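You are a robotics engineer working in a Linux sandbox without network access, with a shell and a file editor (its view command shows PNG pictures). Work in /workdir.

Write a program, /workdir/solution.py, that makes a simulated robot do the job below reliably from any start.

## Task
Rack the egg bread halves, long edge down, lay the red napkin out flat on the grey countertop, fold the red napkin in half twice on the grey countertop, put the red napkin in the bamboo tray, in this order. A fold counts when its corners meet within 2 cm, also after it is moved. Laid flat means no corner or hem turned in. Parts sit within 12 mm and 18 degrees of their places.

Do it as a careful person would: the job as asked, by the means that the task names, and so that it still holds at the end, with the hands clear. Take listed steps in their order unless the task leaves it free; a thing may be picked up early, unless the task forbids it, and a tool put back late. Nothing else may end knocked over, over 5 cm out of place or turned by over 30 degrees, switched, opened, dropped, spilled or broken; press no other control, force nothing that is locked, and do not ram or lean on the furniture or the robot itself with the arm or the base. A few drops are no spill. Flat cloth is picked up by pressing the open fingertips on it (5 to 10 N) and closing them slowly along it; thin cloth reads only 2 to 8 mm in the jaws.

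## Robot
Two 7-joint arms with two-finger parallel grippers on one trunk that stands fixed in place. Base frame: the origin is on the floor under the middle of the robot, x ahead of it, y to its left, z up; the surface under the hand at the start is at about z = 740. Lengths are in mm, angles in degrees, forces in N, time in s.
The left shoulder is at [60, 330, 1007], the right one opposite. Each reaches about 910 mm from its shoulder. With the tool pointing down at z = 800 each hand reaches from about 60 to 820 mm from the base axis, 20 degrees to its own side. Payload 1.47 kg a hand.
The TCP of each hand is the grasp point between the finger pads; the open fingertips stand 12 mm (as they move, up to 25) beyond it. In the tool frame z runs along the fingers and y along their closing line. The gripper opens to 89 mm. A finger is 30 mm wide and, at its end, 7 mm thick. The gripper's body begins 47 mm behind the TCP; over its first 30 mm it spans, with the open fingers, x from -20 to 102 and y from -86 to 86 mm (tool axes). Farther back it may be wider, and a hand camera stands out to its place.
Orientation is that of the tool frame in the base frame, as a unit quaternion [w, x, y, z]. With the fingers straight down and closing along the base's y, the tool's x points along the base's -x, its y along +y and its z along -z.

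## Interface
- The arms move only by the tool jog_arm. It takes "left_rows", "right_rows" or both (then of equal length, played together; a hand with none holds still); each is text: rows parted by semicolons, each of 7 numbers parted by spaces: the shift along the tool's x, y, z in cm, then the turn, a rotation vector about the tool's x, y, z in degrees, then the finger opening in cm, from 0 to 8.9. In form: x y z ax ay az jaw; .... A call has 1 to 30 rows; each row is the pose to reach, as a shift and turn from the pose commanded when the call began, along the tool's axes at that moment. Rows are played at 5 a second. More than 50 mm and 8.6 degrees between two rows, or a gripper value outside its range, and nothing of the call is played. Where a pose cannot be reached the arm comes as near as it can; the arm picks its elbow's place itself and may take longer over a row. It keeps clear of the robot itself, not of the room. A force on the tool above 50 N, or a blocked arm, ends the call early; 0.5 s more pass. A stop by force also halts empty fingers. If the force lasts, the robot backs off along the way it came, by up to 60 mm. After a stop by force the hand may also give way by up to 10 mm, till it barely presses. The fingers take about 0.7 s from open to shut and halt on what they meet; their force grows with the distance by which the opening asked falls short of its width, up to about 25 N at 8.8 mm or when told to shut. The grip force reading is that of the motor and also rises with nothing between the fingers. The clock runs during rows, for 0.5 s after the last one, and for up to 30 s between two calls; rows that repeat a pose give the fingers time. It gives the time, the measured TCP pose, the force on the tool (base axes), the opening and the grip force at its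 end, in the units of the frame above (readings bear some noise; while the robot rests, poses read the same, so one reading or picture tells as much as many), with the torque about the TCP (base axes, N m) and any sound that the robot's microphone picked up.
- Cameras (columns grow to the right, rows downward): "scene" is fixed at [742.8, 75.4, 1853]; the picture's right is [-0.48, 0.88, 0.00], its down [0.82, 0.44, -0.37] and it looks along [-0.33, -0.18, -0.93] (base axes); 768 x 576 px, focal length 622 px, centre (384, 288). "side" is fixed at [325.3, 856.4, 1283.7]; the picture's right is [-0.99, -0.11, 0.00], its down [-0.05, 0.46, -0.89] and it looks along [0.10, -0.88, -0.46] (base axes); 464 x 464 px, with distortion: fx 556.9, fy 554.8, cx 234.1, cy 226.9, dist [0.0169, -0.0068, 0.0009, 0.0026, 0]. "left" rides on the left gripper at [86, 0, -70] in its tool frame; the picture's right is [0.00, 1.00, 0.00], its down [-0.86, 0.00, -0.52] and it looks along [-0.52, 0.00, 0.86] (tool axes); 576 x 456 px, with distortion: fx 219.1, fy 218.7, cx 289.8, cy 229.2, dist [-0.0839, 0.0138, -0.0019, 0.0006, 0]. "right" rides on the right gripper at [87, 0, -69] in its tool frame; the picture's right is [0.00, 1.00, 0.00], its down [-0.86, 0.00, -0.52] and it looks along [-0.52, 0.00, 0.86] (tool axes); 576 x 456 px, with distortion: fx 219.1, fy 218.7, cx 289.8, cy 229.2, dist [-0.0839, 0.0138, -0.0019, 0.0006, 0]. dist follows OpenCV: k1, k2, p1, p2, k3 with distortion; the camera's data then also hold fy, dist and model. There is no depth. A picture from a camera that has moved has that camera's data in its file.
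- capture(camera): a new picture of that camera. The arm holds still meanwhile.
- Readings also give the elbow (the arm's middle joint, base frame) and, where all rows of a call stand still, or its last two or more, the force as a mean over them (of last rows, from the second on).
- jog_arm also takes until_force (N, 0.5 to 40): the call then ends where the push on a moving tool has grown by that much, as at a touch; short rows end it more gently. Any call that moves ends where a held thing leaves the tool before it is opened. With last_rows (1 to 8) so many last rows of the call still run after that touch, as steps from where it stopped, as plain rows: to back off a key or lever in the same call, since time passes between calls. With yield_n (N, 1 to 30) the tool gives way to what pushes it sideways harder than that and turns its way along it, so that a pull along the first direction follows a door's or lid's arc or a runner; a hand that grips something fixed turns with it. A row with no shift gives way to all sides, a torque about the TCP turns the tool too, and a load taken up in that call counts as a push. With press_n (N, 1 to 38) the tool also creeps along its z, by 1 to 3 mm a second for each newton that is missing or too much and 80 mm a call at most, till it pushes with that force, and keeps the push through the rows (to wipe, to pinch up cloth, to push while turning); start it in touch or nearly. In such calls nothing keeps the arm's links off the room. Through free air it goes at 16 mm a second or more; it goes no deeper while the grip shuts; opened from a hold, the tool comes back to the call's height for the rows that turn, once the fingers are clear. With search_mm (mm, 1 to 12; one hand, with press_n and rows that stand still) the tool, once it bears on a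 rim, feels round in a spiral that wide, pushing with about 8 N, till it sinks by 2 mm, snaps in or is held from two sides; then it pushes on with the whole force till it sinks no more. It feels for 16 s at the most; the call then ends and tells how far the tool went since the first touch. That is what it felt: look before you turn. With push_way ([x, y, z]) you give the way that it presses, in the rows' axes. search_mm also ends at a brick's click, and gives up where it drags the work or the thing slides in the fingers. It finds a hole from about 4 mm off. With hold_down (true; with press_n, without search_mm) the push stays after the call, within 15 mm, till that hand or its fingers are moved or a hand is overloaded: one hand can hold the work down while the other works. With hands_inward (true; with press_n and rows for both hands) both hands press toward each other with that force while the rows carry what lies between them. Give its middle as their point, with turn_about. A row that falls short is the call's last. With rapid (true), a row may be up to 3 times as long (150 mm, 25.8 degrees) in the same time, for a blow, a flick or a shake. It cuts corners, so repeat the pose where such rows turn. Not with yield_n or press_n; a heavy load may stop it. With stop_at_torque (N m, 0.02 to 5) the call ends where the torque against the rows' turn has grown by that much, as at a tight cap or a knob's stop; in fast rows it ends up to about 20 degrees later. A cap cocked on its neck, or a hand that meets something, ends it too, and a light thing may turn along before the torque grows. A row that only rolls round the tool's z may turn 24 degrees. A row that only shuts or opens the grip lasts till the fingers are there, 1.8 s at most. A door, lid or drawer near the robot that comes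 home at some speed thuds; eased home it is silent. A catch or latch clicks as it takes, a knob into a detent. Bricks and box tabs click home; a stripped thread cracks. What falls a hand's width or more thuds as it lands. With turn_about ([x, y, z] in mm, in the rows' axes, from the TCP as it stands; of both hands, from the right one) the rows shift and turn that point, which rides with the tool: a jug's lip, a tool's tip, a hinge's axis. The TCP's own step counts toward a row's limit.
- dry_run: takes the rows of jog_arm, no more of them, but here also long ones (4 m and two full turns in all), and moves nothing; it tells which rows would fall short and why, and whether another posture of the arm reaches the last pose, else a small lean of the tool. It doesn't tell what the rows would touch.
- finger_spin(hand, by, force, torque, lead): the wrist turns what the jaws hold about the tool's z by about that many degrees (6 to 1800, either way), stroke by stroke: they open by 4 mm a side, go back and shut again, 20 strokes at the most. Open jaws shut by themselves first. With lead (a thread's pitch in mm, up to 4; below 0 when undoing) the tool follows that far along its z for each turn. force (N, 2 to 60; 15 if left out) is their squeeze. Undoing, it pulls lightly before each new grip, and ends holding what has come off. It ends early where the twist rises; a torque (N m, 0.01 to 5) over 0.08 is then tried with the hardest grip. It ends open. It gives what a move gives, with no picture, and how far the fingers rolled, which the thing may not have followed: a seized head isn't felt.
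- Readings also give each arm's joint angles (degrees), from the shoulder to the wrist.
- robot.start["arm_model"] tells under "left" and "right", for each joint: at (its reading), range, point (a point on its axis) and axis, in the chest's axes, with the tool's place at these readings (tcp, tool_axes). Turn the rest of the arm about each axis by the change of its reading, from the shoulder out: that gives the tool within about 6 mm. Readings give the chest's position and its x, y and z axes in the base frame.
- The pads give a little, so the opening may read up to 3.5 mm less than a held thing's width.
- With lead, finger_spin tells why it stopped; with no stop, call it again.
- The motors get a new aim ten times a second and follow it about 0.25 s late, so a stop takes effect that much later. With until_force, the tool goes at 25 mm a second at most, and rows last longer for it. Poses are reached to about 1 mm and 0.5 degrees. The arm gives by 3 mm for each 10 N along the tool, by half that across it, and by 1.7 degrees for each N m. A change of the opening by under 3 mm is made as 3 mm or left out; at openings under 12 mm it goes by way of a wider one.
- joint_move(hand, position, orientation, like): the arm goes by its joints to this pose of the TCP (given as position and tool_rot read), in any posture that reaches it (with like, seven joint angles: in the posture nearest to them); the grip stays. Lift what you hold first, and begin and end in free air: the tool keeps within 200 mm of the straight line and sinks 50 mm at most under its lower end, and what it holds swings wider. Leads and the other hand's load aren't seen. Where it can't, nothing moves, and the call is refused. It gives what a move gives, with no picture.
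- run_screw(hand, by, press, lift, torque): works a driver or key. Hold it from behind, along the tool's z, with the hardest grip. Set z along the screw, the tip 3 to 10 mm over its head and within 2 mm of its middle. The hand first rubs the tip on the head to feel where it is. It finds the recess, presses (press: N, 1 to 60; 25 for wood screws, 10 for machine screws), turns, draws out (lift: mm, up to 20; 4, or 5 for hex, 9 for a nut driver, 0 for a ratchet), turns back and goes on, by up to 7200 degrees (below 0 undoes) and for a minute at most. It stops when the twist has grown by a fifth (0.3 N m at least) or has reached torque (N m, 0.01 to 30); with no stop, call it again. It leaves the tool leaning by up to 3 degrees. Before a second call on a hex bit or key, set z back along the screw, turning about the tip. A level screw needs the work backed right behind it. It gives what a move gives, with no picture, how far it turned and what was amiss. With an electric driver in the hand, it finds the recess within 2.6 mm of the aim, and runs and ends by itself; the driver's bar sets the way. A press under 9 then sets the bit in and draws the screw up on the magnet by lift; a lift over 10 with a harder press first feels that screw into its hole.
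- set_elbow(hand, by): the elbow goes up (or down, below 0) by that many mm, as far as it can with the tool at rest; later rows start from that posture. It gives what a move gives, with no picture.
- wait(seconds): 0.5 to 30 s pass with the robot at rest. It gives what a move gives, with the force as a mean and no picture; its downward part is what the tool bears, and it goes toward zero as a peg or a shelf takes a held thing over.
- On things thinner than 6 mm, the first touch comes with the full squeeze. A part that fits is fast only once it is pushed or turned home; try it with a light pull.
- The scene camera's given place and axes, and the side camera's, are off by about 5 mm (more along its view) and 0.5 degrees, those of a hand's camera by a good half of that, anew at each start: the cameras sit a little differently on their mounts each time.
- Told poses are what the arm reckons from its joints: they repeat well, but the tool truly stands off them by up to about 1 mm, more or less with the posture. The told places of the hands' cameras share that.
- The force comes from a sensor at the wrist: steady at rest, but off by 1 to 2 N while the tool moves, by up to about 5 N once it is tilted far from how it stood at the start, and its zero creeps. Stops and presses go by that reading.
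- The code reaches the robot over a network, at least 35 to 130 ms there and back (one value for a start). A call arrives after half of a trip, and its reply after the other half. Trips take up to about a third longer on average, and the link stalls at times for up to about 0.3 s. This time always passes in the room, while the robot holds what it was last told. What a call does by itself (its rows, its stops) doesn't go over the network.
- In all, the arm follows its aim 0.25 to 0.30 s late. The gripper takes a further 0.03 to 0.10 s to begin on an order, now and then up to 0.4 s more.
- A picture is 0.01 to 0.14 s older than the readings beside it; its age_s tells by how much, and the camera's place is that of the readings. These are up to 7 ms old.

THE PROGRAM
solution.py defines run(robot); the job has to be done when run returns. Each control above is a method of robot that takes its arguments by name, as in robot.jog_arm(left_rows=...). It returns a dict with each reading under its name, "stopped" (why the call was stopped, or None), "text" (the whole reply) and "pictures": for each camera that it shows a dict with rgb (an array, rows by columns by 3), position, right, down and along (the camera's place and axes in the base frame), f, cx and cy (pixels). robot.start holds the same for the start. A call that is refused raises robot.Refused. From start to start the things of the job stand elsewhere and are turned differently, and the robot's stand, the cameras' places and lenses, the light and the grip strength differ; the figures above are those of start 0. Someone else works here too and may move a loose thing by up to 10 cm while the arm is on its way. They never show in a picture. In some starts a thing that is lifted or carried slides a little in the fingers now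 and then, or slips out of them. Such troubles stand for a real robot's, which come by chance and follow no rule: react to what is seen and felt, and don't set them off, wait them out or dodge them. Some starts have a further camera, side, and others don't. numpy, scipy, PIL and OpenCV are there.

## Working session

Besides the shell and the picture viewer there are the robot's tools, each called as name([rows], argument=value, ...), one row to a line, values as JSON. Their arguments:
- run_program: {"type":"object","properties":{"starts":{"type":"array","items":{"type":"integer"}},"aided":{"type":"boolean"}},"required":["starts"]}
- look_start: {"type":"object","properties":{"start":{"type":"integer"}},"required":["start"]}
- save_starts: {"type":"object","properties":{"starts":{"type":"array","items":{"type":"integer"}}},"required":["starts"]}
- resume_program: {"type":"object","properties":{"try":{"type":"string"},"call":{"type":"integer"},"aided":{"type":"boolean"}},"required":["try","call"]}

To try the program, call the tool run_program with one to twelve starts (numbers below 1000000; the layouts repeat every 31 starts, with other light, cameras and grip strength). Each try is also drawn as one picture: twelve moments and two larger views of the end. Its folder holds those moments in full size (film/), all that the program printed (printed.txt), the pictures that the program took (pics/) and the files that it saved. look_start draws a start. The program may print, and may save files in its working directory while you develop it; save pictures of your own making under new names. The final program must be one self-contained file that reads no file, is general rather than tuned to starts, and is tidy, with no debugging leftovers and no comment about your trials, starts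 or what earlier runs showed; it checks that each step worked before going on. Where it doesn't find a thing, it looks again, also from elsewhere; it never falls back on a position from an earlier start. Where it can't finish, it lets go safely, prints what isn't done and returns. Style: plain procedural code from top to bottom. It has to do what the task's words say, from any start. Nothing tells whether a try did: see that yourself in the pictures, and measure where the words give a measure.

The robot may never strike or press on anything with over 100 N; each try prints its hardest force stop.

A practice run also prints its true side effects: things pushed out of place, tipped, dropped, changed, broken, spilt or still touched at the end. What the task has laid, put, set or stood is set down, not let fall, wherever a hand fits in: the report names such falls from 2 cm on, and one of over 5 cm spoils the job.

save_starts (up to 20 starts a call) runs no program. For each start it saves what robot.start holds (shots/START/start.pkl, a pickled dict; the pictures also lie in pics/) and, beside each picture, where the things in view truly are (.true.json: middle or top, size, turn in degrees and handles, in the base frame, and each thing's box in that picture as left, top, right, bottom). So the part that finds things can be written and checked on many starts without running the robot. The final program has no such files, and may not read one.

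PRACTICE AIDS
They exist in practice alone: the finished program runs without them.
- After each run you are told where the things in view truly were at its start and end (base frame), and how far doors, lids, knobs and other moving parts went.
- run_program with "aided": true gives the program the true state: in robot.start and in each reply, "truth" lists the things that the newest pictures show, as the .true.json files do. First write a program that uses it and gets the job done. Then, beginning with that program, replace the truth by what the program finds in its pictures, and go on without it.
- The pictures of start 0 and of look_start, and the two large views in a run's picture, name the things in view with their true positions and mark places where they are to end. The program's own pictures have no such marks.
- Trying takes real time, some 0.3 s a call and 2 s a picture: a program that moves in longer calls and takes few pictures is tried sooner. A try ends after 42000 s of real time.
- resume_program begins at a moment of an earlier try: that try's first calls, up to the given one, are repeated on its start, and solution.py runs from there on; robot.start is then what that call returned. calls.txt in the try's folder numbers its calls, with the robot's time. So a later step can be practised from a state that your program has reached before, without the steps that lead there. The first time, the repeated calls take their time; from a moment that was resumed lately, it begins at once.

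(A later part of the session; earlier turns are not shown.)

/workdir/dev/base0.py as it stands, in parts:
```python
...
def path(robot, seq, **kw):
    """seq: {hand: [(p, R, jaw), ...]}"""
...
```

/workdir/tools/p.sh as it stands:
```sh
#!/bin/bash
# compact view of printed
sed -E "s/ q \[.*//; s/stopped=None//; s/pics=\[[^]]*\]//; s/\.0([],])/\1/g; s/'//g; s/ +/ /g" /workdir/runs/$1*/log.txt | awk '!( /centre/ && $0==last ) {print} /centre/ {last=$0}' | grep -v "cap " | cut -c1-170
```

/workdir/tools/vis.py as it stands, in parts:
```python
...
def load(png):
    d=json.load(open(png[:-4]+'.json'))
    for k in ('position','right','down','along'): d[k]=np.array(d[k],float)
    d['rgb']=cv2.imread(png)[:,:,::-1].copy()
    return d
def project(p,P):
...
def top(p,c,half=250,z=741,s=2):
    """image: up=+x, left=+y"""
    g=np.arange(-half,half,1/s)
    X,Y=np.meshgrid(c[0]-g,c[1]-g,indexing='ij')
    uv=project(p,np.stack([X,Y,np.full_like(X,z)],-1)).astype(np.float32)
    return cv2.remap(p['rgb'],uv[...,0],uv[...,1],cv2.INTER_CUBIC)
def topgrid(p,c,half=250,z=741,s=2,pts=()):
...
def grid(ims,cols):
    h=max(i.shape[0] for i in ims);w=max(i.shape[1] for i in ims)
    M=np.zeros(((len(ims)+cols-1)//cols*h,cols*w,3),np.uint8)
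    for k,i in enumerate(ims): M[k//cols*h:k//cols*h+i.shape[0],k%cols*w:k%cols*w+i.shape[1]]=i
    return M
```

run_program(starts=[0,31,62,93,124,155,186,217,248,279,310,341], aided=true)

```text
start 0: the program crashed; ended at 77 s after 37 calls; force stops 0; side effects: napkin is still touched; picture: runs/014_start0/film.png
truly, at the start (base frame, mm): toast rack middle [685.0, -398.0, 761.0], turned -78.0 degrees; egg bread half middle [324.0, -199.0, 748.0], turned 51.0 degrees; egg bread half middle [438.0, -300.0, 748.0], turned 13.0 degrees; egg bread half middle [690.0, -153.0, 748.0], turned -110.0 degrees; egg bread half middle [582.0, -242.0, 748.0], turned -88.0 degrees; red napkin middle [486.0, -54.0, 755.0], its own corners [[443.0, -83.0, 741.0], [381.0, -41.0, 755.0], [501.0, 114.0, 741.0], [588.0, -142.0, 741.0]], 37% lying open; grey countertop top [548.0, 153.0, 740.0], turned 90.0 degrees; napkin tray top [336.0, -463.0, 745.0], turned -91.0 degrees; bamboo tray middle [336.0, -463.0, 755.0], turned -91.0 degrees
truly, at the end (base frame, mm): toast rack middle [685.0, -398.0, 761.0], turned -78.0 degrees; egg bread half middle [324.0, -199.0, 748.0], turned 51.0 degrees; egg bread half middle [438.0, -300.0, 748.0], turned 13.0 degrees; egg bread half middle [690.0, -153.0, 748.0], turned -110.0 degrees; egg bread half middle [582.0, -242.0, 748.0], turned -88.0 degrees; red napkin middle [572.0, 164.0, 829.0], its own corners [[610.0, 116.0, 741.0], [530.0, 199.0, 741.0], [565.0, 188.0, 741.0], [627.0, 138.0, 741.0]], 15% lying open; napkin tray top [336.0, -463.0, 745.0], turned -91.0 degrees
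corner [4.4, 2.0]
flat 0.96 [[367, -67, 753], [381, 262, 741], [708, 254, 741], [694, -57, 741]]
f1 [2.0, 2.0]
fold1 [[550, -75, 741], [550, 257, 741], [554, 261, 741], [550, -74, 743]]
Traceback (most recent call last):
  File "solution.py", line 168, in run
    r = lay(robot, 'right', [P[0] + 20, -60], d, hang, 0, shots=['side', 'left'])
  File "solution.py", line 144, in lay
    path(robot, {h: [([*(a + (b - a) * k), top + (zend - top) * k], lean(down(yaw), d, tl * k), 0) for k in K]})
    ~~~~^^^^^^^^^^^^^^^^^^^^^^^^^^^^^^^^^^^^^^^^^^^^^^^^^^^^^^^^^^^^^^^^^^^^^^^^^^^^^^^^^^^^^^^^^^^^^^^^^^^^^^^^
  File "solution.py", line 75, in path
    r = note(robot.jog_arm(**{h + '_rows': rows(h, s[i:i + 30]) for h, s in seq.items()}, **kw), f'path {list(seq)} {N}')
             ~~~~~~~~~~~~~^^^^^^^^^^^^^^^^^^^^^^^^^^^^^^^^^^^^^^^^^^^^^^^^^^^^^^^^^^^^^^^^^^^^^
Refused: row 1 steps farther than a row can; nothing moved

start 31: the program crashed; ended at 59 s after 21 calls; force stops 0; side effects: napkin is still touched; picture: runs/014_start31/film.png
truly, at the start (base frame, mm): toast rack middle [685.0, -398.0, 761.0], turned -78.0 degrees; egg bread half middle [324.0, -199.0, 748.0], turned 51.0 degrees; egg bread half middle [438.0, -300.0, 748.0], turned 13.0 degrees; egg bread half middle [690.0, -153.0, 748.0], turned -110.0 degrees; egg bread half middle [582.0, -242.0, 748.0], turned -88.0 degrees; red napkin middle [486.0, -54.0, 755.0], its own corners [[443.0, -83.0, 741.0], [381.0, -41.0, 755.0], [501.0, 114.0, 741.0], [588.0, -142.0, 741.0]], 37% lying open; grey countertop top [548.0, 153.0, 740.0], turned 90.0 degrees; napkin tray top [336.0, -463.0, 745.0], turned -91.0 degrees; bamboo tray middle [336.0, -463.0, 755.0], turned -91.0 degrees
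truly, at the end (base frame, mm): toast rack middle [685.0, -398.0, 761.0], turned -78.0 degrees; egg bread half middle [324.0, -199.0, 748.0], turned 51.0 degrees; egg bread half middle [438.0, -300.0, 748.0], turned 13.0 degrees; egg bread half middle [690.0, -153.0, 748.0], turned -110.0 degrees; egg bread half middle [582.0, -242.0, 748.0], turned -88.0 degrees; red napkin middle [499.0, -32.0, 749.0], its own corners [[404.0, -12.0, 753.0], [513.0, -62.0, 740.0], [447.0, -74.0, 742.0], [678.0, -45.0, 741.0]], 36% lying open; grey countertop top [548.0, 153.0, 740.0], turned 90.0 degrees; napkin tray top [336.0, -463.0, 745.0], turned -91.0 degrees; bamboo tray middle [336.0, -463.0, 755.0], turned -91.0 degrees
corner [7.5, 2.1]
flat 0.4 [[386, -11, 748], [507, -65, 741], [445, -75, 742], [683, -64, 741]]
f1 [7.5, 6.9]
Traceback (most recent call last):
  File "solution.py", line 153, in run
    prep0(robot)
    ~~~~~^^^^^^^
  File "solution.py", line 130, in prep0
    path(robot, {'left': [([x, yl, z], lean(down(90), d, t), 0) for x, z, t in zip(xs, zs, ts)], 'right': [([x, yr, z], lean(down(-90), d, t), 0) for x, z, t in zip(xs, zs, ts)]})
    ~~~~^^^^^^^^^^^^^^^^^^^^^^^^^^^^^^^^^^^^^^^^^^^^^^^^^^^^^^^^^^^^^^^^^^^^^^^^^^^^^^^^^^^^^^^^^^^^^^^^^^^^^^^^^^^^^^^^^^^^^^^^^^^^^^^^^^^^^^^^^^^^^^^^^^^^^^^^^^^^^^^^^^^^^^^^^^^
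  File "solution.py", line 75, in path
    r = note(robot.jog_arm(**{h + '_rows': rows(h, s[i:i + 30]) for h, s in seq.items()}, **kw), f'path {list(seq)} {N}')
             ~~~~~~~~~~~~~^^^^^^^^^^^^^^^^^^^^^^^^^^^^^^^^^^^^^^^^^^^^^^^^^^^^^^^^^^^^^^^^^^^^^
Refused: row 1 steps farther than a row can; nothing moved

start 62: the program crashed; ended at 55 s after 21 calls; force stops 0; side effects: napkin is still touched; picture: runs/014_start62/film.png
truly, at the start (base frame, mm): toast rack middle [685.0, -398.0, 761.0], turned -78.0 degrees; egg bread half middle [324.0, -199.0, 748.0], turned 51.0 degrees; egg bread half middle [438.0, -300.0, 748.0], turned 13.0 degrees; egg bread half middle [690.0, -153.0, 748.0], turned -110.0 degrees; egg bread half middle [582.0, -242.0, 748.0], turned -88.0 degrees; red napkin middle [486.0, -54.0, 755.0], its own corners [[443.0, -83.0, 741.0], [381.0, -41.0, 755.0], [501.0, 114.0, 741.0], [588.0, -142.0, 741.0]], 37% lying open; grey countertop top [548.0, 153.0, 740.0], turned 90.0 degrees; napkin tray top [336.0, -463.0, 745.0], turned -91.0 degrees; bamboo tray middle [336.0, -463.0, 755.0], turned -91.0 degrees
truly, at the end (base frame, mm): toast rack middle [685.0, -398.0, 761.0], turned -78.0 degrees; egg bread half middle [324.0, -199.0, 748.0], turned 51.0 degrees; egg bread half middle [438.0, -300.0, 748.0], turned 13.0 degrees; egg bread half middle [690.0, -153.0, 748.0], turned -110.0 degrees; egg bread half middle [582.0, -242.0, 748.0], turned -88.0 degrees; red napkin middle [521.0, -34.0, 753.0], its own corners [[450.0, -28.0, 745.0], [509.0, -10.0, 741.0], [431.0, -35.0, 742.0], [692.0, -60.0, 741.0]], 30% lying open; grey countertop top [548.0, 153.0, 740.0], turned 90.0 degrees; napkin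 tray top [336.0, -463.0, 745.0], turned -91.0 degrees
corner [7.7, 1.9]
flat 0.32 [[411, -45, 742], [484, 2, 741], [417, -40, 742], [686, -56, 741]]
f1 [1.9, 8.4]
Traceback (most recent call last):
  File "solution.py", line 153, in run
    prep0(robot)
    ~~~~~^^^^^^^
  File "solution.py", line 130, in prep0
    path(robot, {'left': [([x, yl, z], lean(down(90), d, t), 0) for x, z, t in zip(xs, zs, ts)], 'right': [([x, yr, z], lean(down(-90), d, t), 0) for x, z, t in zip(xs, zs, ts)]})
    ~~~~^^^^^^^^^^^^^^^^^^^^^^^^^^^^^^^^^^^^^^^^^^^^^^^^^^^^^^^^^^^^^^^^^^^^^^^^^^^^^^^^^^^^^^^^^^^^^^^^^^^^^^^^^^^^^^^^^^^^^^^^^^^^^^^^^^^^^^^^^^^^^^^^^^^^^^^^^^^^^^^^^^^^^^^^^^^
  File "solution.py", line 75, in path
    r = note(robot.jog_arm(**{h + '_rows': rows(h, s[i:i + 30]) for h, s in seq.items()}, **kw), f'path {list(seq)} {N}')
             ~~~~~~~~~~~~~^^^^^^^^^^^^^^^^^^^^^^^^^^^^^^^^^^^^^^^^^^^^^^^^^^^^^^^^^^^^^^^^^^^^^
Refused: row 1 steps farther than a row can; nothing moved

start 93: the program crashed; ended at 70 s after 37 calls; force stops 0; side effects: napkin is still touched; picture: runs/014_start93/film.png
truly, at the start (base frame, mm): toast rack middle [686.0, -397.0, 761.0], turned -78.0 degrees; egg bread half middle [324.0, -199.0, 748.0], turned 51.0 degrees; egg bread half middle [438.0, -300.0, 748.0], turned 13.0 degrees; egg bread half middle [690.0, -152.0, 748.0], turned -110.0 degrees; egg bread half middle [582.0, -242.0, 748.0], turned -88.0 degrees; red napkin middle [486.0, -53.0, 755.0], its own corners [[443.0, -82.0, 741.0], [381.0, -41.0, 755.0], [501.0, 114.0, 741.0], [589.0, -141.0, 741.0]], 37% lying open; grey countertop top [548.0, 153.0, 740.0], turned 90.0 degrees; napkin tray top [336.0, -463.0, 745.0], turned -91.0 degrees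; bamboo tray middle [336.0, -463.0, 755.0], turned -91.0 degrees
truly, at the end (base frame, mm): toast rack middle [686.0, -397.0, 761.0], turned -78.0 degrees; egg bread half middle [324.0, -199.0, 748.0], turned 51.0 degrees; egg bread half middle [438.0, -300.0, 748.0], turned 13.0 degrees; egg bread half middle [690.0, -152.0, 748.0], turned -110.0 degrees; egg bread half middle [582.0, -242.0, 748.0], turned -88.0 degrees; red napkin middle [553.0, 179.0, 854.0], its own corners [[581.0, 165.0, 757.0], [582.0, 197.0, 758.0], [592.0, 188.0, 767.0], [574.0, 120.0, 771.0]], 8% lying open; grey countertop top [548.0, 153.0, 740.0], turned 90.0 degrees; napkin tray top [336.0, -463.0, 745.0], turned -91.0 degrees
corner [1.7, 1.9]
flat 0.95 [[366, -57, 753], [380, 272, 741], [708, 243, 741], [692, -59, 741]]
f1 [1.9, 1.9]
fold1 [[549, -66, 741], [548, 267, 741], [549, 265, 745], [549, -63, 744]]
Traceback (most recent call last):
  File "solution.py", line 168, in run
    r = lay(robot, 'right', [P[0] + 20, -60], d, hang, 0, shots=['side', 'left'])
  File "solution.py", line 144, in lay
    path(robot, {h: [([*(a + (b - a) * k), top + (zend - top) * k], lean(down(yaw), d, tl * k), 0) for k in K]})
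    ~~~~^^^^^^^^^^^^^^^^^^^^^^^^^^^^^^^^^^^^^^^^^^^^^^^^^^^^^^^^^^^^^^^^^^^^^^^^^^^^^^^^^^^^^^^^^^^^^^^^^^^^^^^^
  File "solution.py", line 75, in path
    r = note(robot.jog_arm(**{h + '_rows': rows(h, s[i:i + 30]) for h, s in seq.items()}, **kw), f'path {list(seq)} {N}')
             ~~~~~~~~~~~~~^^^^^^^^^^^^^^^^^^^^^^^^^^^^^^^^^^^^^^^^^^^^^^^^^^^^^^^^^^^^^^^^^^^^^
Refused: row 1 steps farther than a row can; nothing moved

start 124: the program ran to its end; ended at 85 s after 45 calls; force stops 0; side effects: none; picture: runs/014_start124/film.png
truly, at the start (base frame, mm): toast rack middle [685.0, -398.0, 761.0], turned -78.0 degrees; egg bread half middle [324.0, -199.0, 748.0], turned 51.0 degrees; egg bread half middle [438.0, -300.0, 748.0], turned 13.0 degrees; egg bread half middle [690.0, -153.0, 748.0], turned -110.0 degrees; egg bread half middle [582.0, -242.0, 748.0], turned -88.0 degrees; red napkin middle [486.0, -54.0, 755.0], its own corners [[443.0, -83.0, 741.0], [381.0, -41.0, 755.0], [501.0, 114.0, 741.0], [588.0, -142.0, 741.0]], 37% lying open; grey countertop top [548.0, 153.0, 740.0], turned 90.0 degrees; napkin tray top [336.0, -463.0, 745.0], turned -91.0 degrees; bamboo tray middle [336.0, -463.0, 755.0], turned -91.0 degrees
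truly, at the end (base frame, mm): toast rack middle [685.0, -398.0, 761.0], turned -78.0 degrees; egg bread half middle [324.0, -199.0, 748.0], turned 51.0 degrees; egg bread half middle [438.0, -300.0, 748.0], turned 13.0 degrees; egg bread half middle [690.0, -153.0, 748.0], turned -110.0 degrees; egg bread half middle [582.0, -242.0, 748.0], turned -88.0 degrees; red napkin middle [491.0, 9.0, 743.0], its own corners [[558.0, 100.0, 741.0], [559.0, 102.0, 741.0], [573.0, 88.0, 742.0], [561.0, 82.0, 741.0]], 27% lying open; grey countertop top [548.0, 153.0, 740.0], turned 90.0 degrees; napkin tray top [336.0, -463.0, 745.0], turned -91.0 degrees
corner [2.0, 2.0]
flat 0.96 [[365, -63, 752], [375, 266, 741], [705, 261, 741], [690, -49, 742]]
f1 [2.0, 2.0]
fold1 [[549, -71, 741], [550, 263, 741], [554, 267, 741], [550, -68, 744]]
RESULT (82, 84, 8, 10) [6.1] (2.3, 3.5) spread 20 [[558, 100, 741], [559, 102, 741], [573, 88, 742], [561, 82, 741]]

start 155: the program ran to its end; ended at 84 s after 45 calls; force stops 0; side effects: none; picture: runs/014_start155/film.png
truly, at the start (base frame, mm): toast rack middle [686.0, -397.0, 761.0], turned -78.0 degrees; egg bread half middle [324.0, -199.0, 748.0], turned 51.0 degrees; egg bread half middle [438.0, -300.0, 748.0], turned 13.0 degrees; egg bread half middle [690.0, -152.0, 748.0], turned -110.0 degrees; egg bread half middle [582.0, -242.0, 748.0], turned -88.0 degrees; red napkin middle [486.0, -53.0, 755.0], its own corners [[443.0, -82.0, 741.0], [381.0, -41.0, 755.0], [501.0, 114.0, 741.0], [589.0, -141.0, 741.0]], 37% lying open; grey countertop top [548.0, 153.0, 740.0], turned 90.0 degrees; napkin tray top [336.0, -463.0, 745.0], turned -91.0 degrees; bamboo tray middle [336.0, -463.0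, 755.0], turned -91.0 degrees
truly, at the end (base frame, mm): toast rack middle [686.0, -397.0, 761.0], turned -78.0 degrees; egg bread half middle [324.0, -199.0, 748.0], turned 51.0 degrees; egg bread half middle [438.0, -300.0, 748.0], turned 13.0 degrees; egg bread half middle [690.0, -152.0, 748.0], turned -110.0 degrees; egg bread half middle [582.0, -242.0, 748.0], turned -88.0 degrees; red napkin middle [488.0, 5.0, 747.0], its own corners [[569.0, 76.0, 741.0], [547.0, 93.0, 741.0], [566.0, 78.0, 741.0], [567.0, 51.0, 741.0]], 24% lying open; grey countertop top [548.0, 153.0, 740.0], turned 90.0 degrees; napkin tray top [336.0, -463.0, 745.0], turned -91.0 degrees
corner [3.5, 1.9]
flat 0.95 [[366, -62, 753], [376, 267, 741], [706, 257, 741], [692, -59, 741]]
f1 [1.9, 1.9]
fold1 [[549, -70, 741], [550, 263, 741], [553, 268, 741], [549, -66, 744]]
RESULT (82, 70, 8, 10) [2.7] (2.7, 2.7) spread 47 [[569, 76, 741], [547, 93, 741], [566, 78, 741], [567, 51, 741]]

start 186: the program ran to its end; ended at 82 s after 45 calls; force stops 0; side effects: none; picture: runs/014_start186/film.png
truly, at the start (base frame, mm): toast rack middle [686.0, -397.0, 761.0], turned -78.0 degrees; egg bread half middle [324.0, -199.0, 748.0], turned 51.0 degrees; egg bread half middle [438.0, -300.0, 748.0], turned 13.0 degrees; egg bread half middle [690.0, -152.0, 748.0], turned -110.0 degrees; egg bread half middle [582.0, -242.0, 748.0], turned -88.0 degrees; red napkin middle [486.0, -53.0, 755.0], its own corners [[443.0, -82.0, 741.0], [381.0, -41.0, 755.0], [501.0, 114.0, 741.0], [589.0, -141.0, 741.0]], 37% lying open; grey countertop top [548.0, 153.0, 740.0], turned 90.0 degrees; napkin tray top [336.0, -463.0, 745.0], turned -91.0 degrees; bamboo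 tray middle [336.0, -463.0, 755.0], turned -91.0 degrees
truly, at the end (base frame, mm): toast rack middle [686.0, -397.0, 761.0], turned -78.0 degrees; egg bread half middle [324.0, -199.0, 748.0], turned 51.0 degrees; egg bread half middle [438.0, -300.0, 748.0], turned 13.0 degrees; egg bread half middle [690.0, -152.0, 748.0], turned -110.0 degrees; egg bread half middle [582.0, -242.0, 748.0], turned -88.0 degrees; red napkin middle [478.0, 49.0, 754.0], its own corners [[484.0, 19.0, 741.0], [445.0, 185.0, 741.0], [524.0, 114.0, 744.0], [542.0, 67.0, 758.0]], 25% lying open; grey countertop top [548.0, 153.0, 740.0], turned 90.0 degrees; napkin tray top [336.0, -463.0, 745.0], turned -91.0 degrees
corner [1.6, 1.9]
flat 0.94 [[368, -61, 753], [377, 268, 741], [704, 247, 756], [692, -48, 741]]
f1 [1.9, 1.9]
fold1 [[549, -68, 741], [550, 264, 741], [551, 263, 750], [549, -67, 744]]
RESULT (82, 60, 5, 10) [12.7] (12.7, 12.7) spread 171 [[484, 19, 741], [445, 185, 741], [524, 114, 744], [542, 67, 758]]

start 217: the program crashed; ended at 47 s after 21 calls; force stops 0; side effects: none; picture: runs/014_start217/film.png
truly, at the start (base frame, mm): toast rack middle [685.0, -398.0, 761.0], turned -78.0 degrees; egg bread half middle [324.0, -199.0, 748.0], turned 51.0 degrees; egg bread half middle [438.0, -300.0, 748.0], turned 13.0 degrees; egg bread half middle [690.0, -153.0, 748.0], turned -110.0 degrees; egg bread half middle [582.0, -242.0, 748.0], turned -88.0 degrees; red napkin middle [486.0, -54.0, 755.0], its own corners [[443.0, -83.0, 741.0], [381.0, -41.0, 755.0], [501.0, 114.0, 741.0], [588.0, -142.0, 741.0]], 37% lying open; grey countertop top [548.0, 153.0, 740.0], turned 90.0 degrees; napkin tray top [336.0, -463.0, 745.0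], turned -91.0 degrees; bamboo tray middle [336.0, -463.0, 755.0], turned -91.0 degrees
truly, at the end (base frame, mm): toast rack middle [685.0, -398.0, 761.0], turned -78.0 degrees; egg bread half middle [324.0, -199.0, 748.0], turned 51.0 degrees; egg bread half middle [438.0, -300.0, 748.0], turned 13.0 degrees; egg bread half middle [690.0, -153.0, 748.0], turned -110.0 degrees; egg bread half middle [582.0, -242.0, 748.0], turned -88.0 degrees; red napkin middle [495.0, -30.0, 748.0], its own corners [[372.0, -21.0, 744.0], [513.0, -69.0, 741.0], [451.0, -131.0, 744.0], [684.0, -59.0, 742.0]], 47% lying open; grey countertop top [548.0, 153.0, 740.0], turned 90.0 degrees; napkin tray top [336.0, -463.0, 745.0], turned -91.0 degrees; bamboo tray middle [336.0, -463.0, 755.0], turned -91.0 degrees
corner [8.0, 2.1]
flat 0.47 [[370, -20, 745], [510, -69, 741], [451, -131, 744], [683, -60, 742]]
f1 [0.0, 0.0]
Traceback (most recent call last):
  File "solution.py", line 153, in run
    prep0(robot)
    ~~~~~^^^^^^^
  File "solution.py", line 130, in prep0
    path(robot, {'left': [([x, yl, z], lean(down(90), d, t), 0) for x, z, t in zip(xs, zs, ts)], 'right': [([x, yr, z], lean(down(-90), d, t), 0) for x, z, t in zip(xs, zs, ts)]})
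    ~~~~^^^^^^^^^^^^^^^^^^^^^^^^^^^^^^^^^^^^^^^^^^^^^^^^^^^^^^^^^^^^^^^^^^^^^^^^^^^^^^^^^^^^^^^^^^^^^^^^^^^^^^^^^^^^^^^^^^^^^^^^^^^^^^^^^^^^^^^^^^^^^^^^^^^^^^^^^^^^^^^^^^^^^^^^^^^
  File "solution.py", line 75, in path
    r = note(robot.jog_arm(**{h + '_rows': rows(h, s[i:i + 30]) for h, s in seq.items()}, **kw), f'path {list(seq)} {N}')
             ~~~~~~~~~~~~~^^^^^^^^^^^^^^^^^^^^^^^^^^^^^^^^^^^^^^^^^^^^^^^^^^^^^^^^^^^^^^^^^^^^^
Refused: row 1 steps farther than a row can; nothing moved

start 248: the program ran to its end; ended at 98 s after 45 calls; force stops 0; side effects: none; picture: runs/014_start248/film.png
truly, at the start (base frame, mm): toast rack middle [685.0, -398.0, 761.0], turned -78.0 degrees; egg bread half middle [324.0, -199.0, 748.0], turned 51.0 degrees; egg bread half middle [438.0, -300.0, 748.0], turned 13.0 degrees; egg bread half middle [690.0, -153.0, 748.0], turned -110.0 degrees; egg bread half middle [582.0, -242.0, 748.0], turned -88.0 degrees; red napkin middle [486.0, -54.0, 755.0], its own corners [[443.0, -83.0, 741.0], [381.0, -41.0, 755.0], [501.0, 114.0, 741.0], [588.0, -142.0, 741.0]], 37% lying open; grey countertop top [548.0, 153.0, 740.0], turned 90.0 degrees; napkin tray top [336.0, -463.0, 745.0], turned -91.0 degrees; bamboo tray middle [336.0, -463.0, 755.0], turned -91.0 degrees
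truly, at the end (base frame, mm): toast rack middle [685.0, -398.0, 761.0], turned -78.0 degrees; egg bread half middle [324.0, -199.0, 748.0], turned 51.0 degrees; egg bread half middle [438.0, -300.0, 748.0], turned 13.0 degrees; egg bread half middle [690.0, -153.0, 748.0], turned -110.0 degrees; egg bread half middle [582.0, -242.0, 748.0], turned -88.0 degrees; red napkin middle [492.0, 6.0, 744.0], its own corners [[565.0, 89.0, 741.0], [564.0, 94.0, 742.0], [568.0, 79.0, 759.0], [568.0, 72.0, 742.0]], 25% lying open; grey countertop top [548.0, 153.0, 740.0], turned 90.0 degrees; napkin tray top [336.0, -463.0, 745.0], turned -91.0 degrees
corner [1.7, 5.3]
flat 0.93 [[370, -65, 753], [373, 263, 741], [695, 249, 757], [691, -50, 741]]
f1 [2.0, 2.0]
fold1 [[547, -70, 741], [549, 263, 741], [552, 263, 751], [546, -64, 745]]
RESULT (82, 84, 12, 10) [8.4] (3.9, 4.8) spread 23 [[565, 89, 741], [564, 94, 742], [568, 79, 759], [568, 72, 742]]

start 279: the program ran to its end; ended at 85 s after 45 calls; force stops 0; side effects: none; picture: runs/014_start279/film.png
truly, at the start (base frame, mm): toast rack middle [686.0, -397.0, 761.0], turned -78.0 degrees; egg bread half middle [324.0, -199.0, 748.0], turned 51.0 degrees; egg bread half middle [438.0, -300.0, 748.0], turned 13.0 degrees; egg bread half middle [690.0, -152.0, 748.0], turned -110.0 degrees; egg bread half middle [582.0, -242.0, 748.0], turned -88.0 degrees; red napkin middle [486.0, -53.0, 755.0], its own corners [[443.0, -82.0, 741.0], [381.0, -41.0, 755.0], [501.0, 114.0, 741.0], [589.0, -141.0, 741.0]], 37% lying open; grey countertop top [548.0, 153.0, 740.0], turned 90.0 degrees; napkin tray top [336.0, -463.0, 745.0], turned -91.0 degrees; bamboo tray middle [336.0, -463.0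, 755.0], turned -91.0 degrees
truly, at the end (base frame, mm): toast rack middle [686.0, -397.0, 761.0], turned -78.0 degrees; egg bread half middle [324.0, -199.0, 748.0], turned 51.0 degrees; egg bread half middle [438.0, -300.0, 748.0], turned 13.0 degrees; egg bread half middle [690.0, -152.0, 748.0], turned -110.0 degrees; egg bread half middle [582.0, -242.0, 748.0], turned -88.0 degrees; red napkin middle [488.0, 5.0, 747.0], its own corners [[573.0, 83.0, 743.0], [556.0, 90.0, 741.0], [564.0, 86.0, 742.0], [557.0, 38.0, 740.0]], 25% lying open; grey countertop top [548.0, 153.0, 740.0], turned 90.0 degrees; napkin tray top [336.0, -463.0, 745.0], turned -91.0 degrees
corner [3.6, 2.0]
flat 0.95 [[367, -62, 753], [376, 267, 741], [705, 262, 741], [692, -48, 741]]
f1 [2.0, 2.0]
fold1 [[550, -68, 741], [550, 262, 741], [553, 268, 741], [549, -68, 742]]
RESULT (82, 78, 8, 20) [2.8] (2.8, 2.8) spread 52 [[573, 83, 743], [556, 90, 741], [564, 86, 742], [557, 38, 740]]

start 310: the program crashed; ended at 52 s after 21 calls; force stops 0; side effects: napkin is still touched; picture: runs/014_start310/film.png
truly, at the start (base frame, mm): toast rack middle [685.0, -398.0, 761.0], turned -78.0 degrees; egg bread half middle [324.0, -199.0, 748.0], turned 51.0 degrees; egg bread half middle [438.0, -300.0, 748.0], turned 13.0 degrees; egg bread half middle [690.0, -153.0, 748.0], turned -110.0 degrees; egg bread half middle [582.0, -242.0, 748.0], turned -88.0 degrees; red napkin middle [486.0, -54.0, 755.0], its own corners [[443.0, -83.0, 741.0], [381.0, -41.0, 755.0], [501.0, 114.0, 741.0], [588.0, -142.0, 741.0]], 37% lying open; grey countertop top [548.0, 153.0, 740.0], turned 90.0 degrees; napkin tray top [336.0, -463.0, 745.0], turned -91.0 degrees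; bamboo tray middle [336.0, -463.0, 755.0], turned -91.0 degrees
truly, at the end (base frame, mm): toast rack middle [685.0, -398.0, 761.0], turned -78.0 degrees; egg bread half middle [324.0, -199.0, 748.0], turned 51.0 degrees; egg bread half middle [438.0, -300.0, 748.0], turned 13.0 degrees; egg bread half middle [690.0, -153.0, 748.0], turned -110.0 degrees; egg bread half middle [582.0, -242.0, 748.0], turned -88.0 degrees; red napkin middle [497.0, -34.0, 748.0], its own corners [[385.0, -34.0, 751.0], [522.0, -74.0, 741.0], [430.0, -85.0, 745.0], [659.0, -73.0, 741.0]], 38% lying open; grey countertop top [548.0, 153.0, 740.0], turned 90.0 degrees; napkin tray top [336.0, -463.0, 745.0], turned -91.0 degrees; bamboo tray middle [336.0, -463.0, 755.0], turned -91.0 degrees
corner [6.8, 2.0]
flat 0.4 [[376, -33, 743], [520, -77, 741], [428, -87, 746], [675, -67, 741]]
f1 [0.0, 1.6]
Traceback (most recent call last):
  File "solution.py", line 153, in run
    prep0(robot)
    ~~~~~^^^^^^^
  File "solution.py", line 130, in prep0
    path(robot, {'left': [([x, yl, z], lean(down(90), d, t), 0) for x, z, t in zip(xs, zs, ts)], 'right': [([x, yr, z], lean(down(-90), d, t), 0) for x, z, t in zip(xs, zs, ts)]})
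    ~~~~^^^^^^^^^^^^^^^^^^^^^^^^^^^^^^^^^^^^^^^^^^^^^^^^^^^^^^^^^^^^^^^^^^^^^^^^^^^^^^^^^^^^^^^^^^^^^^^^^^^^^^^^^^^^^^^^^^^^^^^^^^^^^^^^^^^^^^^^^^^^^^^^^^^^^^^^^^^^^^^^^^^^^^^^^^^
  File "solution.py", line 75, in path
    r = note(robot.jog_arm(**{h + '_rows': rows(h, s[i:i + 30]) for h, s in seq.items()}, **kw), f'path {list(seq)} {N}')
             ~~~~~~~~~~~~~^^^^^^^^^^^^^^^^^^^^^^^^^^^^^^^^^^^^^^^^^^^^^^^^^^^^^^^^^^^^^^^^^^^^^
Refused: row 1 steps farther than a row can; nothing moved

start 341: the program crashed; ended at 51 s after 21 calls; force stops 0; side effects: napkin is still touched; picture: runs/014_start341/film.png
truly, at the start (base frame, mm): toast rack middle [685.0, -398.0, 761.0], turned -78.0 degrees; egg bread half middle [324.0, -199.0, 748.0], turned 51.0 degrees; egg bread half middle [438.0, -300.0, 748.0], turned 13.0 degrees; egg bread half middle [690.0, -153.0, 748.0], turned -110.0 degrees; egg bread half middle [582.0, -242.0, 748.0], turned -88.0 degrees; red napkin middle [486.0, -54.0, 755.0], its own corners [[443.0, -83.0, 741.0], [381.0, -41.0, 755.0], [501.0, 114.0, 741.0], [588.0, -142.0, 741.0]], 37% lying open; grey countertop top [548.0, 153.0, 740.0], turned 90.0 degrees; napkin tray top [336.0, -463.0, 745.0], turned -91.0 degrees; bamboo tray middle [336.0, -463.0, 755.0], turned -91.0 degrees
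truly, at the end (base frame, mm): toast rack middle [685.0, -398.0, 761.0], turned -78.0 degrees; egg bread half middle [324.0, -199.0, 748.0], turned 51.0 degrees; egg bread half middle [438.0, -300.0, 748.0], turned 13.0 degrees; egg bread half middle [690.0, -153.0, 748.0], turned -110.0 degrees; egg bread half middle [582.0, -242.0, 748.0], turned -88.0 degrees; red napkin middle [494.0, -24.0, 749.0], its own corners [[413.0, -26.0, 753.0], [495.0, -62.0, 741.0], [406.0, -54.0, 742.0], [677.0, -62.0, 761.0]], 35% lying open; grey countertop top [548.0, 153.0, 740.0], turned 90.0 degrees; napkin tray top [336.0, -463.0, 745.0], turned -91.0 degrees; bamboo tray middle [336.0, -463.0, 755.0], turned -91.0 degrees
corner [7.6, 2.1]
flat 0.39 [[397, -33, 758], [491, -70, 741], [410, -65, 742], [688, -49, 761]]
f1 [0.0, 2.1]
Traceback (most recent call last):
  File "solution.py", line 153, in run
    prep0(robot)
    ~~~~~^^^^^^^
  File "solution.py", line 130, in prep0
    path(robot, {'left': [([x, yl, z], lean(down(90), d, t), 0) for x, z, t in zip(xs, zs, ts)], 'right': [([x, yr, z], lean(down(-90), d, t), 0) for x, z, t in zip(xs, zs, ts)]})
    ~~~~^^^^^^^^^^^^^^^^^^^^^^^^^^^^^^^^^^^^^^^^^^^^^^^^^^^^^^^^^^^^^^^^^^^^^^^^^^^^^^^^^^^^^^^^^^^^^^^^^^^^^^^^^^^^^^^^^^^^^^^^^^^^^^^^^^^^^^^^^^^^^^^^^^^^^^^^^^^^^^^^^^^^^^^^^^^
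  File "solution.py", line 75, in path
    r = note(robot.jog_arm(**{h + '_rows': rows(h, s[i:i + 30]) for h, s in seq.items()}, **kw), f'path {list(seq)} {N}')
             ~~~~~~~~~~~~~^^^^^^^^^^^^^^^^^^^^^^^^^^^^^^^^^^^^^^^^^^^^^^^^^^^^^^^^^^^^^^^^^^^^^
Refused: row 1 steps farther than a row can; nothing moved
```

```bash
cd /workdir; ls runs/014_start124/pics | grep png | tr '\n' ' '; python3 - <<'E'
import sys; sys.path.insert(0,'/workdir/tools')
from vis import *
ims=[]
for s in (124,248,155,279):
    fs=sorted(glob.glob(f'runs/014_start{s}/pics/*.png'))
    fs=[f for f in fs if '/000_' not in f]
    r=[f for f in fs if 'right' in f]; sd=[f for f in fs if 'side' in f]; l=[f for f in fs if 'left' in f]
    ims+= [cv2.resize(cv2.imread(r[1])[130:380,140:440],(300,250)), cv2.resize(cv2.imread(r[2])[130:380,140:440],(300,250)), cv2.resize(cv2.imread(sd[1])[100:400,50:410],(300,250)), cv2.resize(top(load(r[-1]),(490,10),125,743,1.2)[:,:,::-1],(250,250))]
cv2.imwrite('view/a.png',grid(ims,4))
E
```

```text
000_left.png 000_right.png 000_scene.png 000_side.png 020_side.png 034_right.png 041_right.png 043_right.png 045_side.png 046_left.png 050_side.png 051_left.png 056_side.png 057_right.png 
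```

View /workdir/view/a.png

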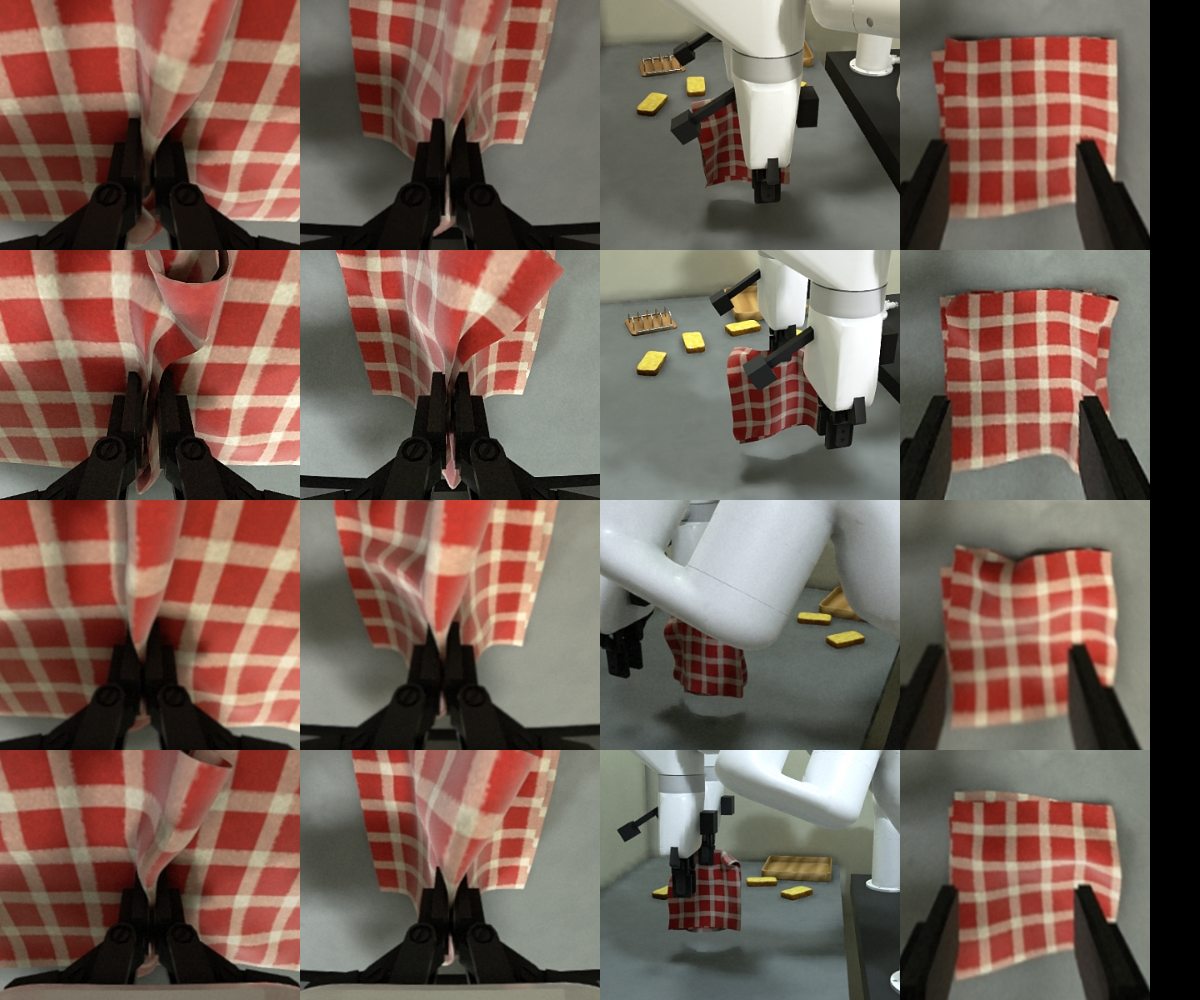

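```bash
cd /workdir; python3 - <<'E'
import sys; sys.path.insert(0,'/workdir/tools')
from vis import *
def crop(f,P,half,size=300):
    p=load(f); u=project(p,np.array(P,float)); d=(np.array(P)-p['position'])@p['along']; r=half*p['f']/d
    M=np.array([[size/2/r,0,size/2-u[0]*size/2/r],[0,size/2/r,size/2-u[1]*size/2/r]])
    return cv2.warpAffine(p['rgb'][:,:,::-1],M,(size,size),flags=cv2.INTER_CUBIC)
ims=[]
for s in (124,248,155,279):
    fs=sorted(glob.glob(f'runs/014_start{s}/pics/*.png'))
    fs=[f for f in fs if '/000_' not in f]
    r=[f for f in fs if 'right' in f]; sd=[f for f in fs if 'side' in f]; l=[f for f in fs if 'left' in f]
    ims+= [crop(l[0],(490,200,850),150), crop(l[1],(490,0,760),130), crop(sd[2],(490,0,760),130), crop(sd[3],(490,0,745),130)]
cv2.imwrite('view/a.png',grid(ims,4))
E
```

```text
(no output)
```

View /workdir/view/a.png

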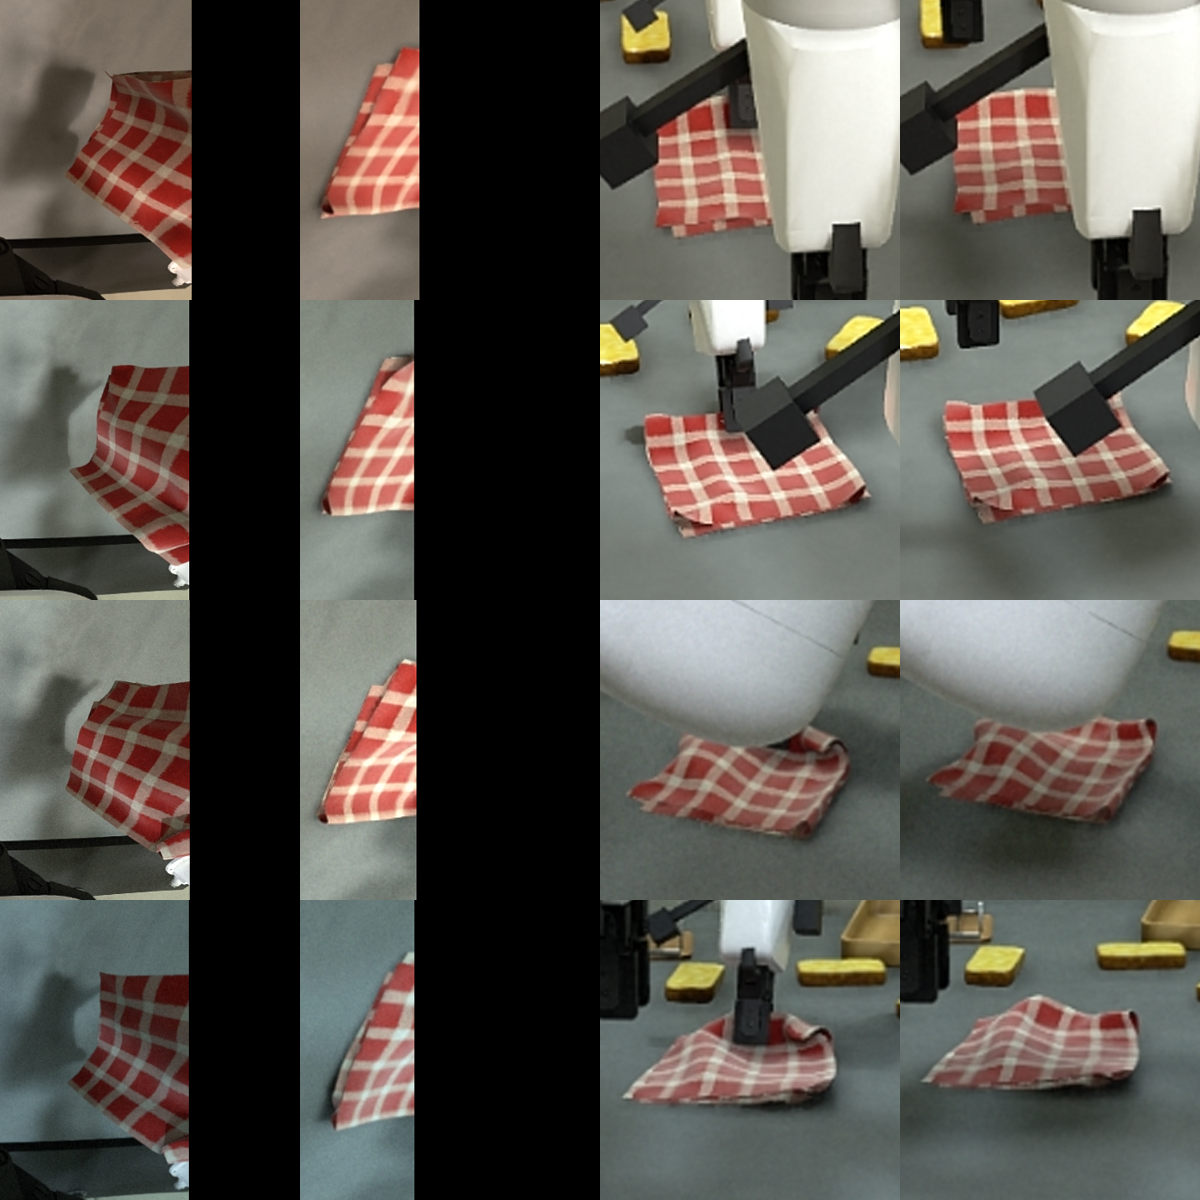

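```bash
cd /workdir; for s in 0 93 124 248 155 279 186; do echo == $s; grep own_corners runs/014_start$s/log.txt | sed -E "s/.*own_corners': (.*), 'lies.*/\1/; s/\.0//g" | uniq | tail -n +2; done; tools/p.sh 014_start124 | tail -42 | cut -c1-130 | grep -v centre
```

```text
== 0
[[550, -75, 741], [550, 257, 741], [554, 261, 741], [550, -74, 743]]
[[529, -72, 741], [534, 258, 741], [534, 262, 741], [529, -71, 743]]
[[503, -43, 741], [501, 221, 741], [502, 225, 741], [503, -41, 743]]
[[610, 116, 741], [530, 199, 741], [565, 188, 741], [627, 138, 741]]
[[610, 116, 741], [531, 199, 741], [565, 188, 741], [627, 138, 741]]
== 93
[[549, -66, 741], [548, 267, 741], [549, 265, 745], [549, -63, 744]]
[[532, -47, 741], [533, 248, 741], [533, 245, 745], [532, -44, 744]]
[[532, 8, 741], [539, 187, 741], [539, 184, 742], [532, 11, 744]]
[[592, 168, 759], [591, 196, 759], [603, 190, 769], [587, 124, 772]]
[[586, 168, 758], [586, 196, 759], [598, 188, 769], [581, 122, 771]]
== 124
[[549, -71, 741], [550, 263, 741], [554, 267, 741], [550, -68, 744]]
[[541, -40, 741], [549, 236, 741], [552, 235, 741], [541, -36, 744]]
[[546, 10, 741], [555, 170, 741], [558, 168, 741], [545, 16, 744]]
[[556, 210, 770], [557, 213, 772], [562, 236, 788], [554, 199, 784]]
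[[556, 209, 770], [557, 212, 772], [560, 237, 787], [554, 198, 784]]
[[558, 100, 741], [558, 102, 741], [573, 88, 742], [561, 82, 741]]
[[558, 100, 741], [559, 102, 741], [573, 88, 742], [561, 82, 741]]
== 248
[[547, -70, 741], [549, 263, 741], [552, 263, 751], [546, -64, 745]]
[[546, -36, 741], [552, 235, 741], [552, 230, 755], [545, -29, 745]]
[[547, 15, 741], [546, 179, 741], [547, 175, 753], [546, 21, 745]]
[[556, 212, 781], [557, 227, 780], [567, 245, 803], [553, 190, 787]]
[[553, 203, 780], [558, 221, 779], [567, 240, 803], [548, 181, 787]]
[[565, 88, 741], [564, 94, 742], [568, 78, 759], [568, 72, 742]]
[[565, 89, 741], [564, 94, 742], [568, 79, 759], [568, 72, 742]]
== 155
[[549, -70, 741], [550, 263, 741], [553, 268, 741], [549, -66, 744]]
[[541, -47, 741], [549, 236, 741], [552, 235, 743], [539, -39, 744]]
[[548, 8, 741], [541, 185, 741], [545, 184, 741], [546, 17, 744]]
[[554, 198, 768], [528, 222, 771], [556, 212, 788], [555, 185, 787]]
[[555, 199, 768], [528, 223, 771], [555, 212, 788], [555, 187, 787]]
[[569, 76, 742], [547, 92, 741], [566, 77, 742], [567, 50, 742]]
[[569, 76, 742], [547, 92, 741], [566, 77, 743], [567, 50, 742]]
[[569, 76, 741], [547, 93, 741], [566, 78, 741], [567, 51, 741]]
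== 279
[[550, -68, 741], [550, 262, 741], [553, 268, 741], [549, -68, 742]]
[[545, -42, 741], [550, 236, 741], [553, 236, 742], [543, -35, 743]]
[[551, 7, 741], [546, 177, 741], [549, 177, 742], [549, 14, 743]]
[[561, 183, 779], [559, 234, 787], [563, 255, 795], [557, 174, 791]]
[[557, 182, 778], [558, 229, 786], [564, 251, 794], [554, 173, 790]]
[[573, 82, 743], [557, 89, 741], [564, 85, 742], [557, 38, 740]]
[[573, 83, 743], [556, 90, 741], [564, 86, 742], [557, 38, 740]]
== 186
[[549, -68, 741], [550, 264, 741], [551, 263, 750], [549, -67, 744]]
[[550, -48, 741], [549, 248, 741], [550, 245, 751], [549, -43, 743]]
[[538, -44, 741], [546, 235, 741], [557, 203, 751], [546, 15, 743]]
[[463, 98, 741], [539, 242, 741], [523, 244, 769], [535, 199, 777]]
[[463, 98, 741], [539, 242, 741], [524, 239, 768], [537, 203, 777]]
[[484, 19, 741], [445, 185, 741], [525, 113, 747], [543, 66, 758]]
[[484, 19, 741], [445, 185, 741], [524, 114, 744], [542, 67, 758]]
[ 534.1s real, sim 51.1] jog [left, right] 4 
 left [390.6, 247.7, 769.5] err [ 0.6 -0.8 0.5] F [0.3, 0, 0.1] jaw 2.0 27.9
 right [390.3, -41.8, 769.2] err [ 0.3 -0.8 0.2] F [-0.1, -0.4, -0.1] jaw 2.0 28.0
[ 553.4s real, sim 52.4] jog [left, right] 1 
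 left [389.5, 248.7, 772.6] err [-0.5 0.2 -0.4] F [0.5, -0.1, 0] jaw 18.0 0.1
 right [389.8, -40.5, 772.5] err [-0.2 0.5 -0.5] F [0.1, 0, -0.2] jaw 18.0 0.0
[ 584.5s real, sim 55] jog [left, right] 3 
 left [360.3, 247.8, 820] err [ 0.3 -0.7 0. ] F [0.2, 0.2, 0] jaw 18.0 0.0
 right [360, -42.2, 820.2] err [ 0. -1.2 0.2] F [0.4, 0.1, 0.1] jaw 18.0 0.1
[ 596.9s real, sim 58.8] jog [left, right] 12 
 left [480.9, 420.7, 949.2] err [ 0.9 0.7 -0.8] F [0.2, 0.1, 0.2] jaw 18.0 0.1
 right [459.9, 100.5, 900] err [-0.1 0.5 0. ] F [-0.1, 0, -0.1] jaw 50.5 0.1
[ 601.7s real, sim 60.1] jog [right] 3 
 right [470.1, 97.2, 779.7] err [ 1.4 -0.5 0.8] F [-0.3, 0.2, 0.2] jaw 83.5 0.1
[ 608.8s real, sim 60.9] jog [right] 1 
 right [467.9, 98.2, 757.8] err [-0.9 0.5 -0.1] F [-0.2, -0.2, -0.1] jaw 83.5 0.1
[ 628.0s real, sim 62.1] jog [right] 1 
 right [469, 99.1, 755.6] err [ 1.1 0.9 -2.2] F [-2.1, -1.4, 9] jaw 84.7 4.0
[ 861.1s real, sim 72] path [right] 13 
 right [470.4, 99.5, 766.7] err [ 1.4 0.4 11.1] F [0.1, -0.8, 8.2] jaw 6.1 3.9
[ 884.5s real, sim 73.7] jog [right] 5 
 right [466.9, 97, 854.4] err [-1.9 -0.8 -5.6] F [0.1, -0.3, -0.5] jaw 2.3 27.7
[ 908.7s real, sim 75.9] jog [right] 6 
 right [488.3, 209, 950.8] err [-0.4 -0.5 0.8] F [0, -0.2, -0.5] jaw 2.3 28.8
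[ 947.1s real, sim 79.1] path [right] 12 
 right [490.8, -8.6, 775.1] err [2.1 1.4 3.1] F [0.4, 0.8, 5.2] jaw 2.3 27.9
[ 966.7s real, sim 80.5] jog [right] 4 
 right [488.8, -59.3, 770.6] err [0.1 0.7 0.6] F [0.7, 1.5, 7.9] jaw 3.5 27.4
[ 984.0s real, sim 81.9] jog [right] 1 
 right [487.5, -61.9, 770.7] err [-1.2 -1.9 -4.3] F [0.2, -0.1, 0] jaw 23.5 0.0
[ 996.0s real, sim 83.3] jog [right] 4 
 right [488.2, -94.3, 827.4] err [-0.6 0.7 0.4] F [0, 0.2, 0.1] jaw 23.5 0.1
[ 999.6s real, sim 84.8] jog [right] 4 
 right [558.4, 19.2, 899.3] err [-0.4 -0.8 -0.7] F [0.6, 0.1, 0.1] jaw 49.9 0.0
```

```bash
cd /workdir; python3 - <<'E'
import sys; sys.path.insert(0,'/workdir/tools')
from vis import *
p=load('shots/0/pics/000_left.png')
A=np.array([501,114])+22*np.array([.79,-.61])+15*np.array([-.37,-.93]); B=np.array([588,-142])+18*np.array([.21,.98])+13*np.array([-.97,.26])
a=topgrid(p,(520,-10),180,741,2,[(501,114),(588,-142),A,B])
b=topgrid(load('shots/0/pics/000_scene.png'),(520,-10),180,741,2,[(501,114),(588,-142),A,B])
cv2.imwrite('view/a.png',grid([a,b],2))
E
```

```text
(no output)
```

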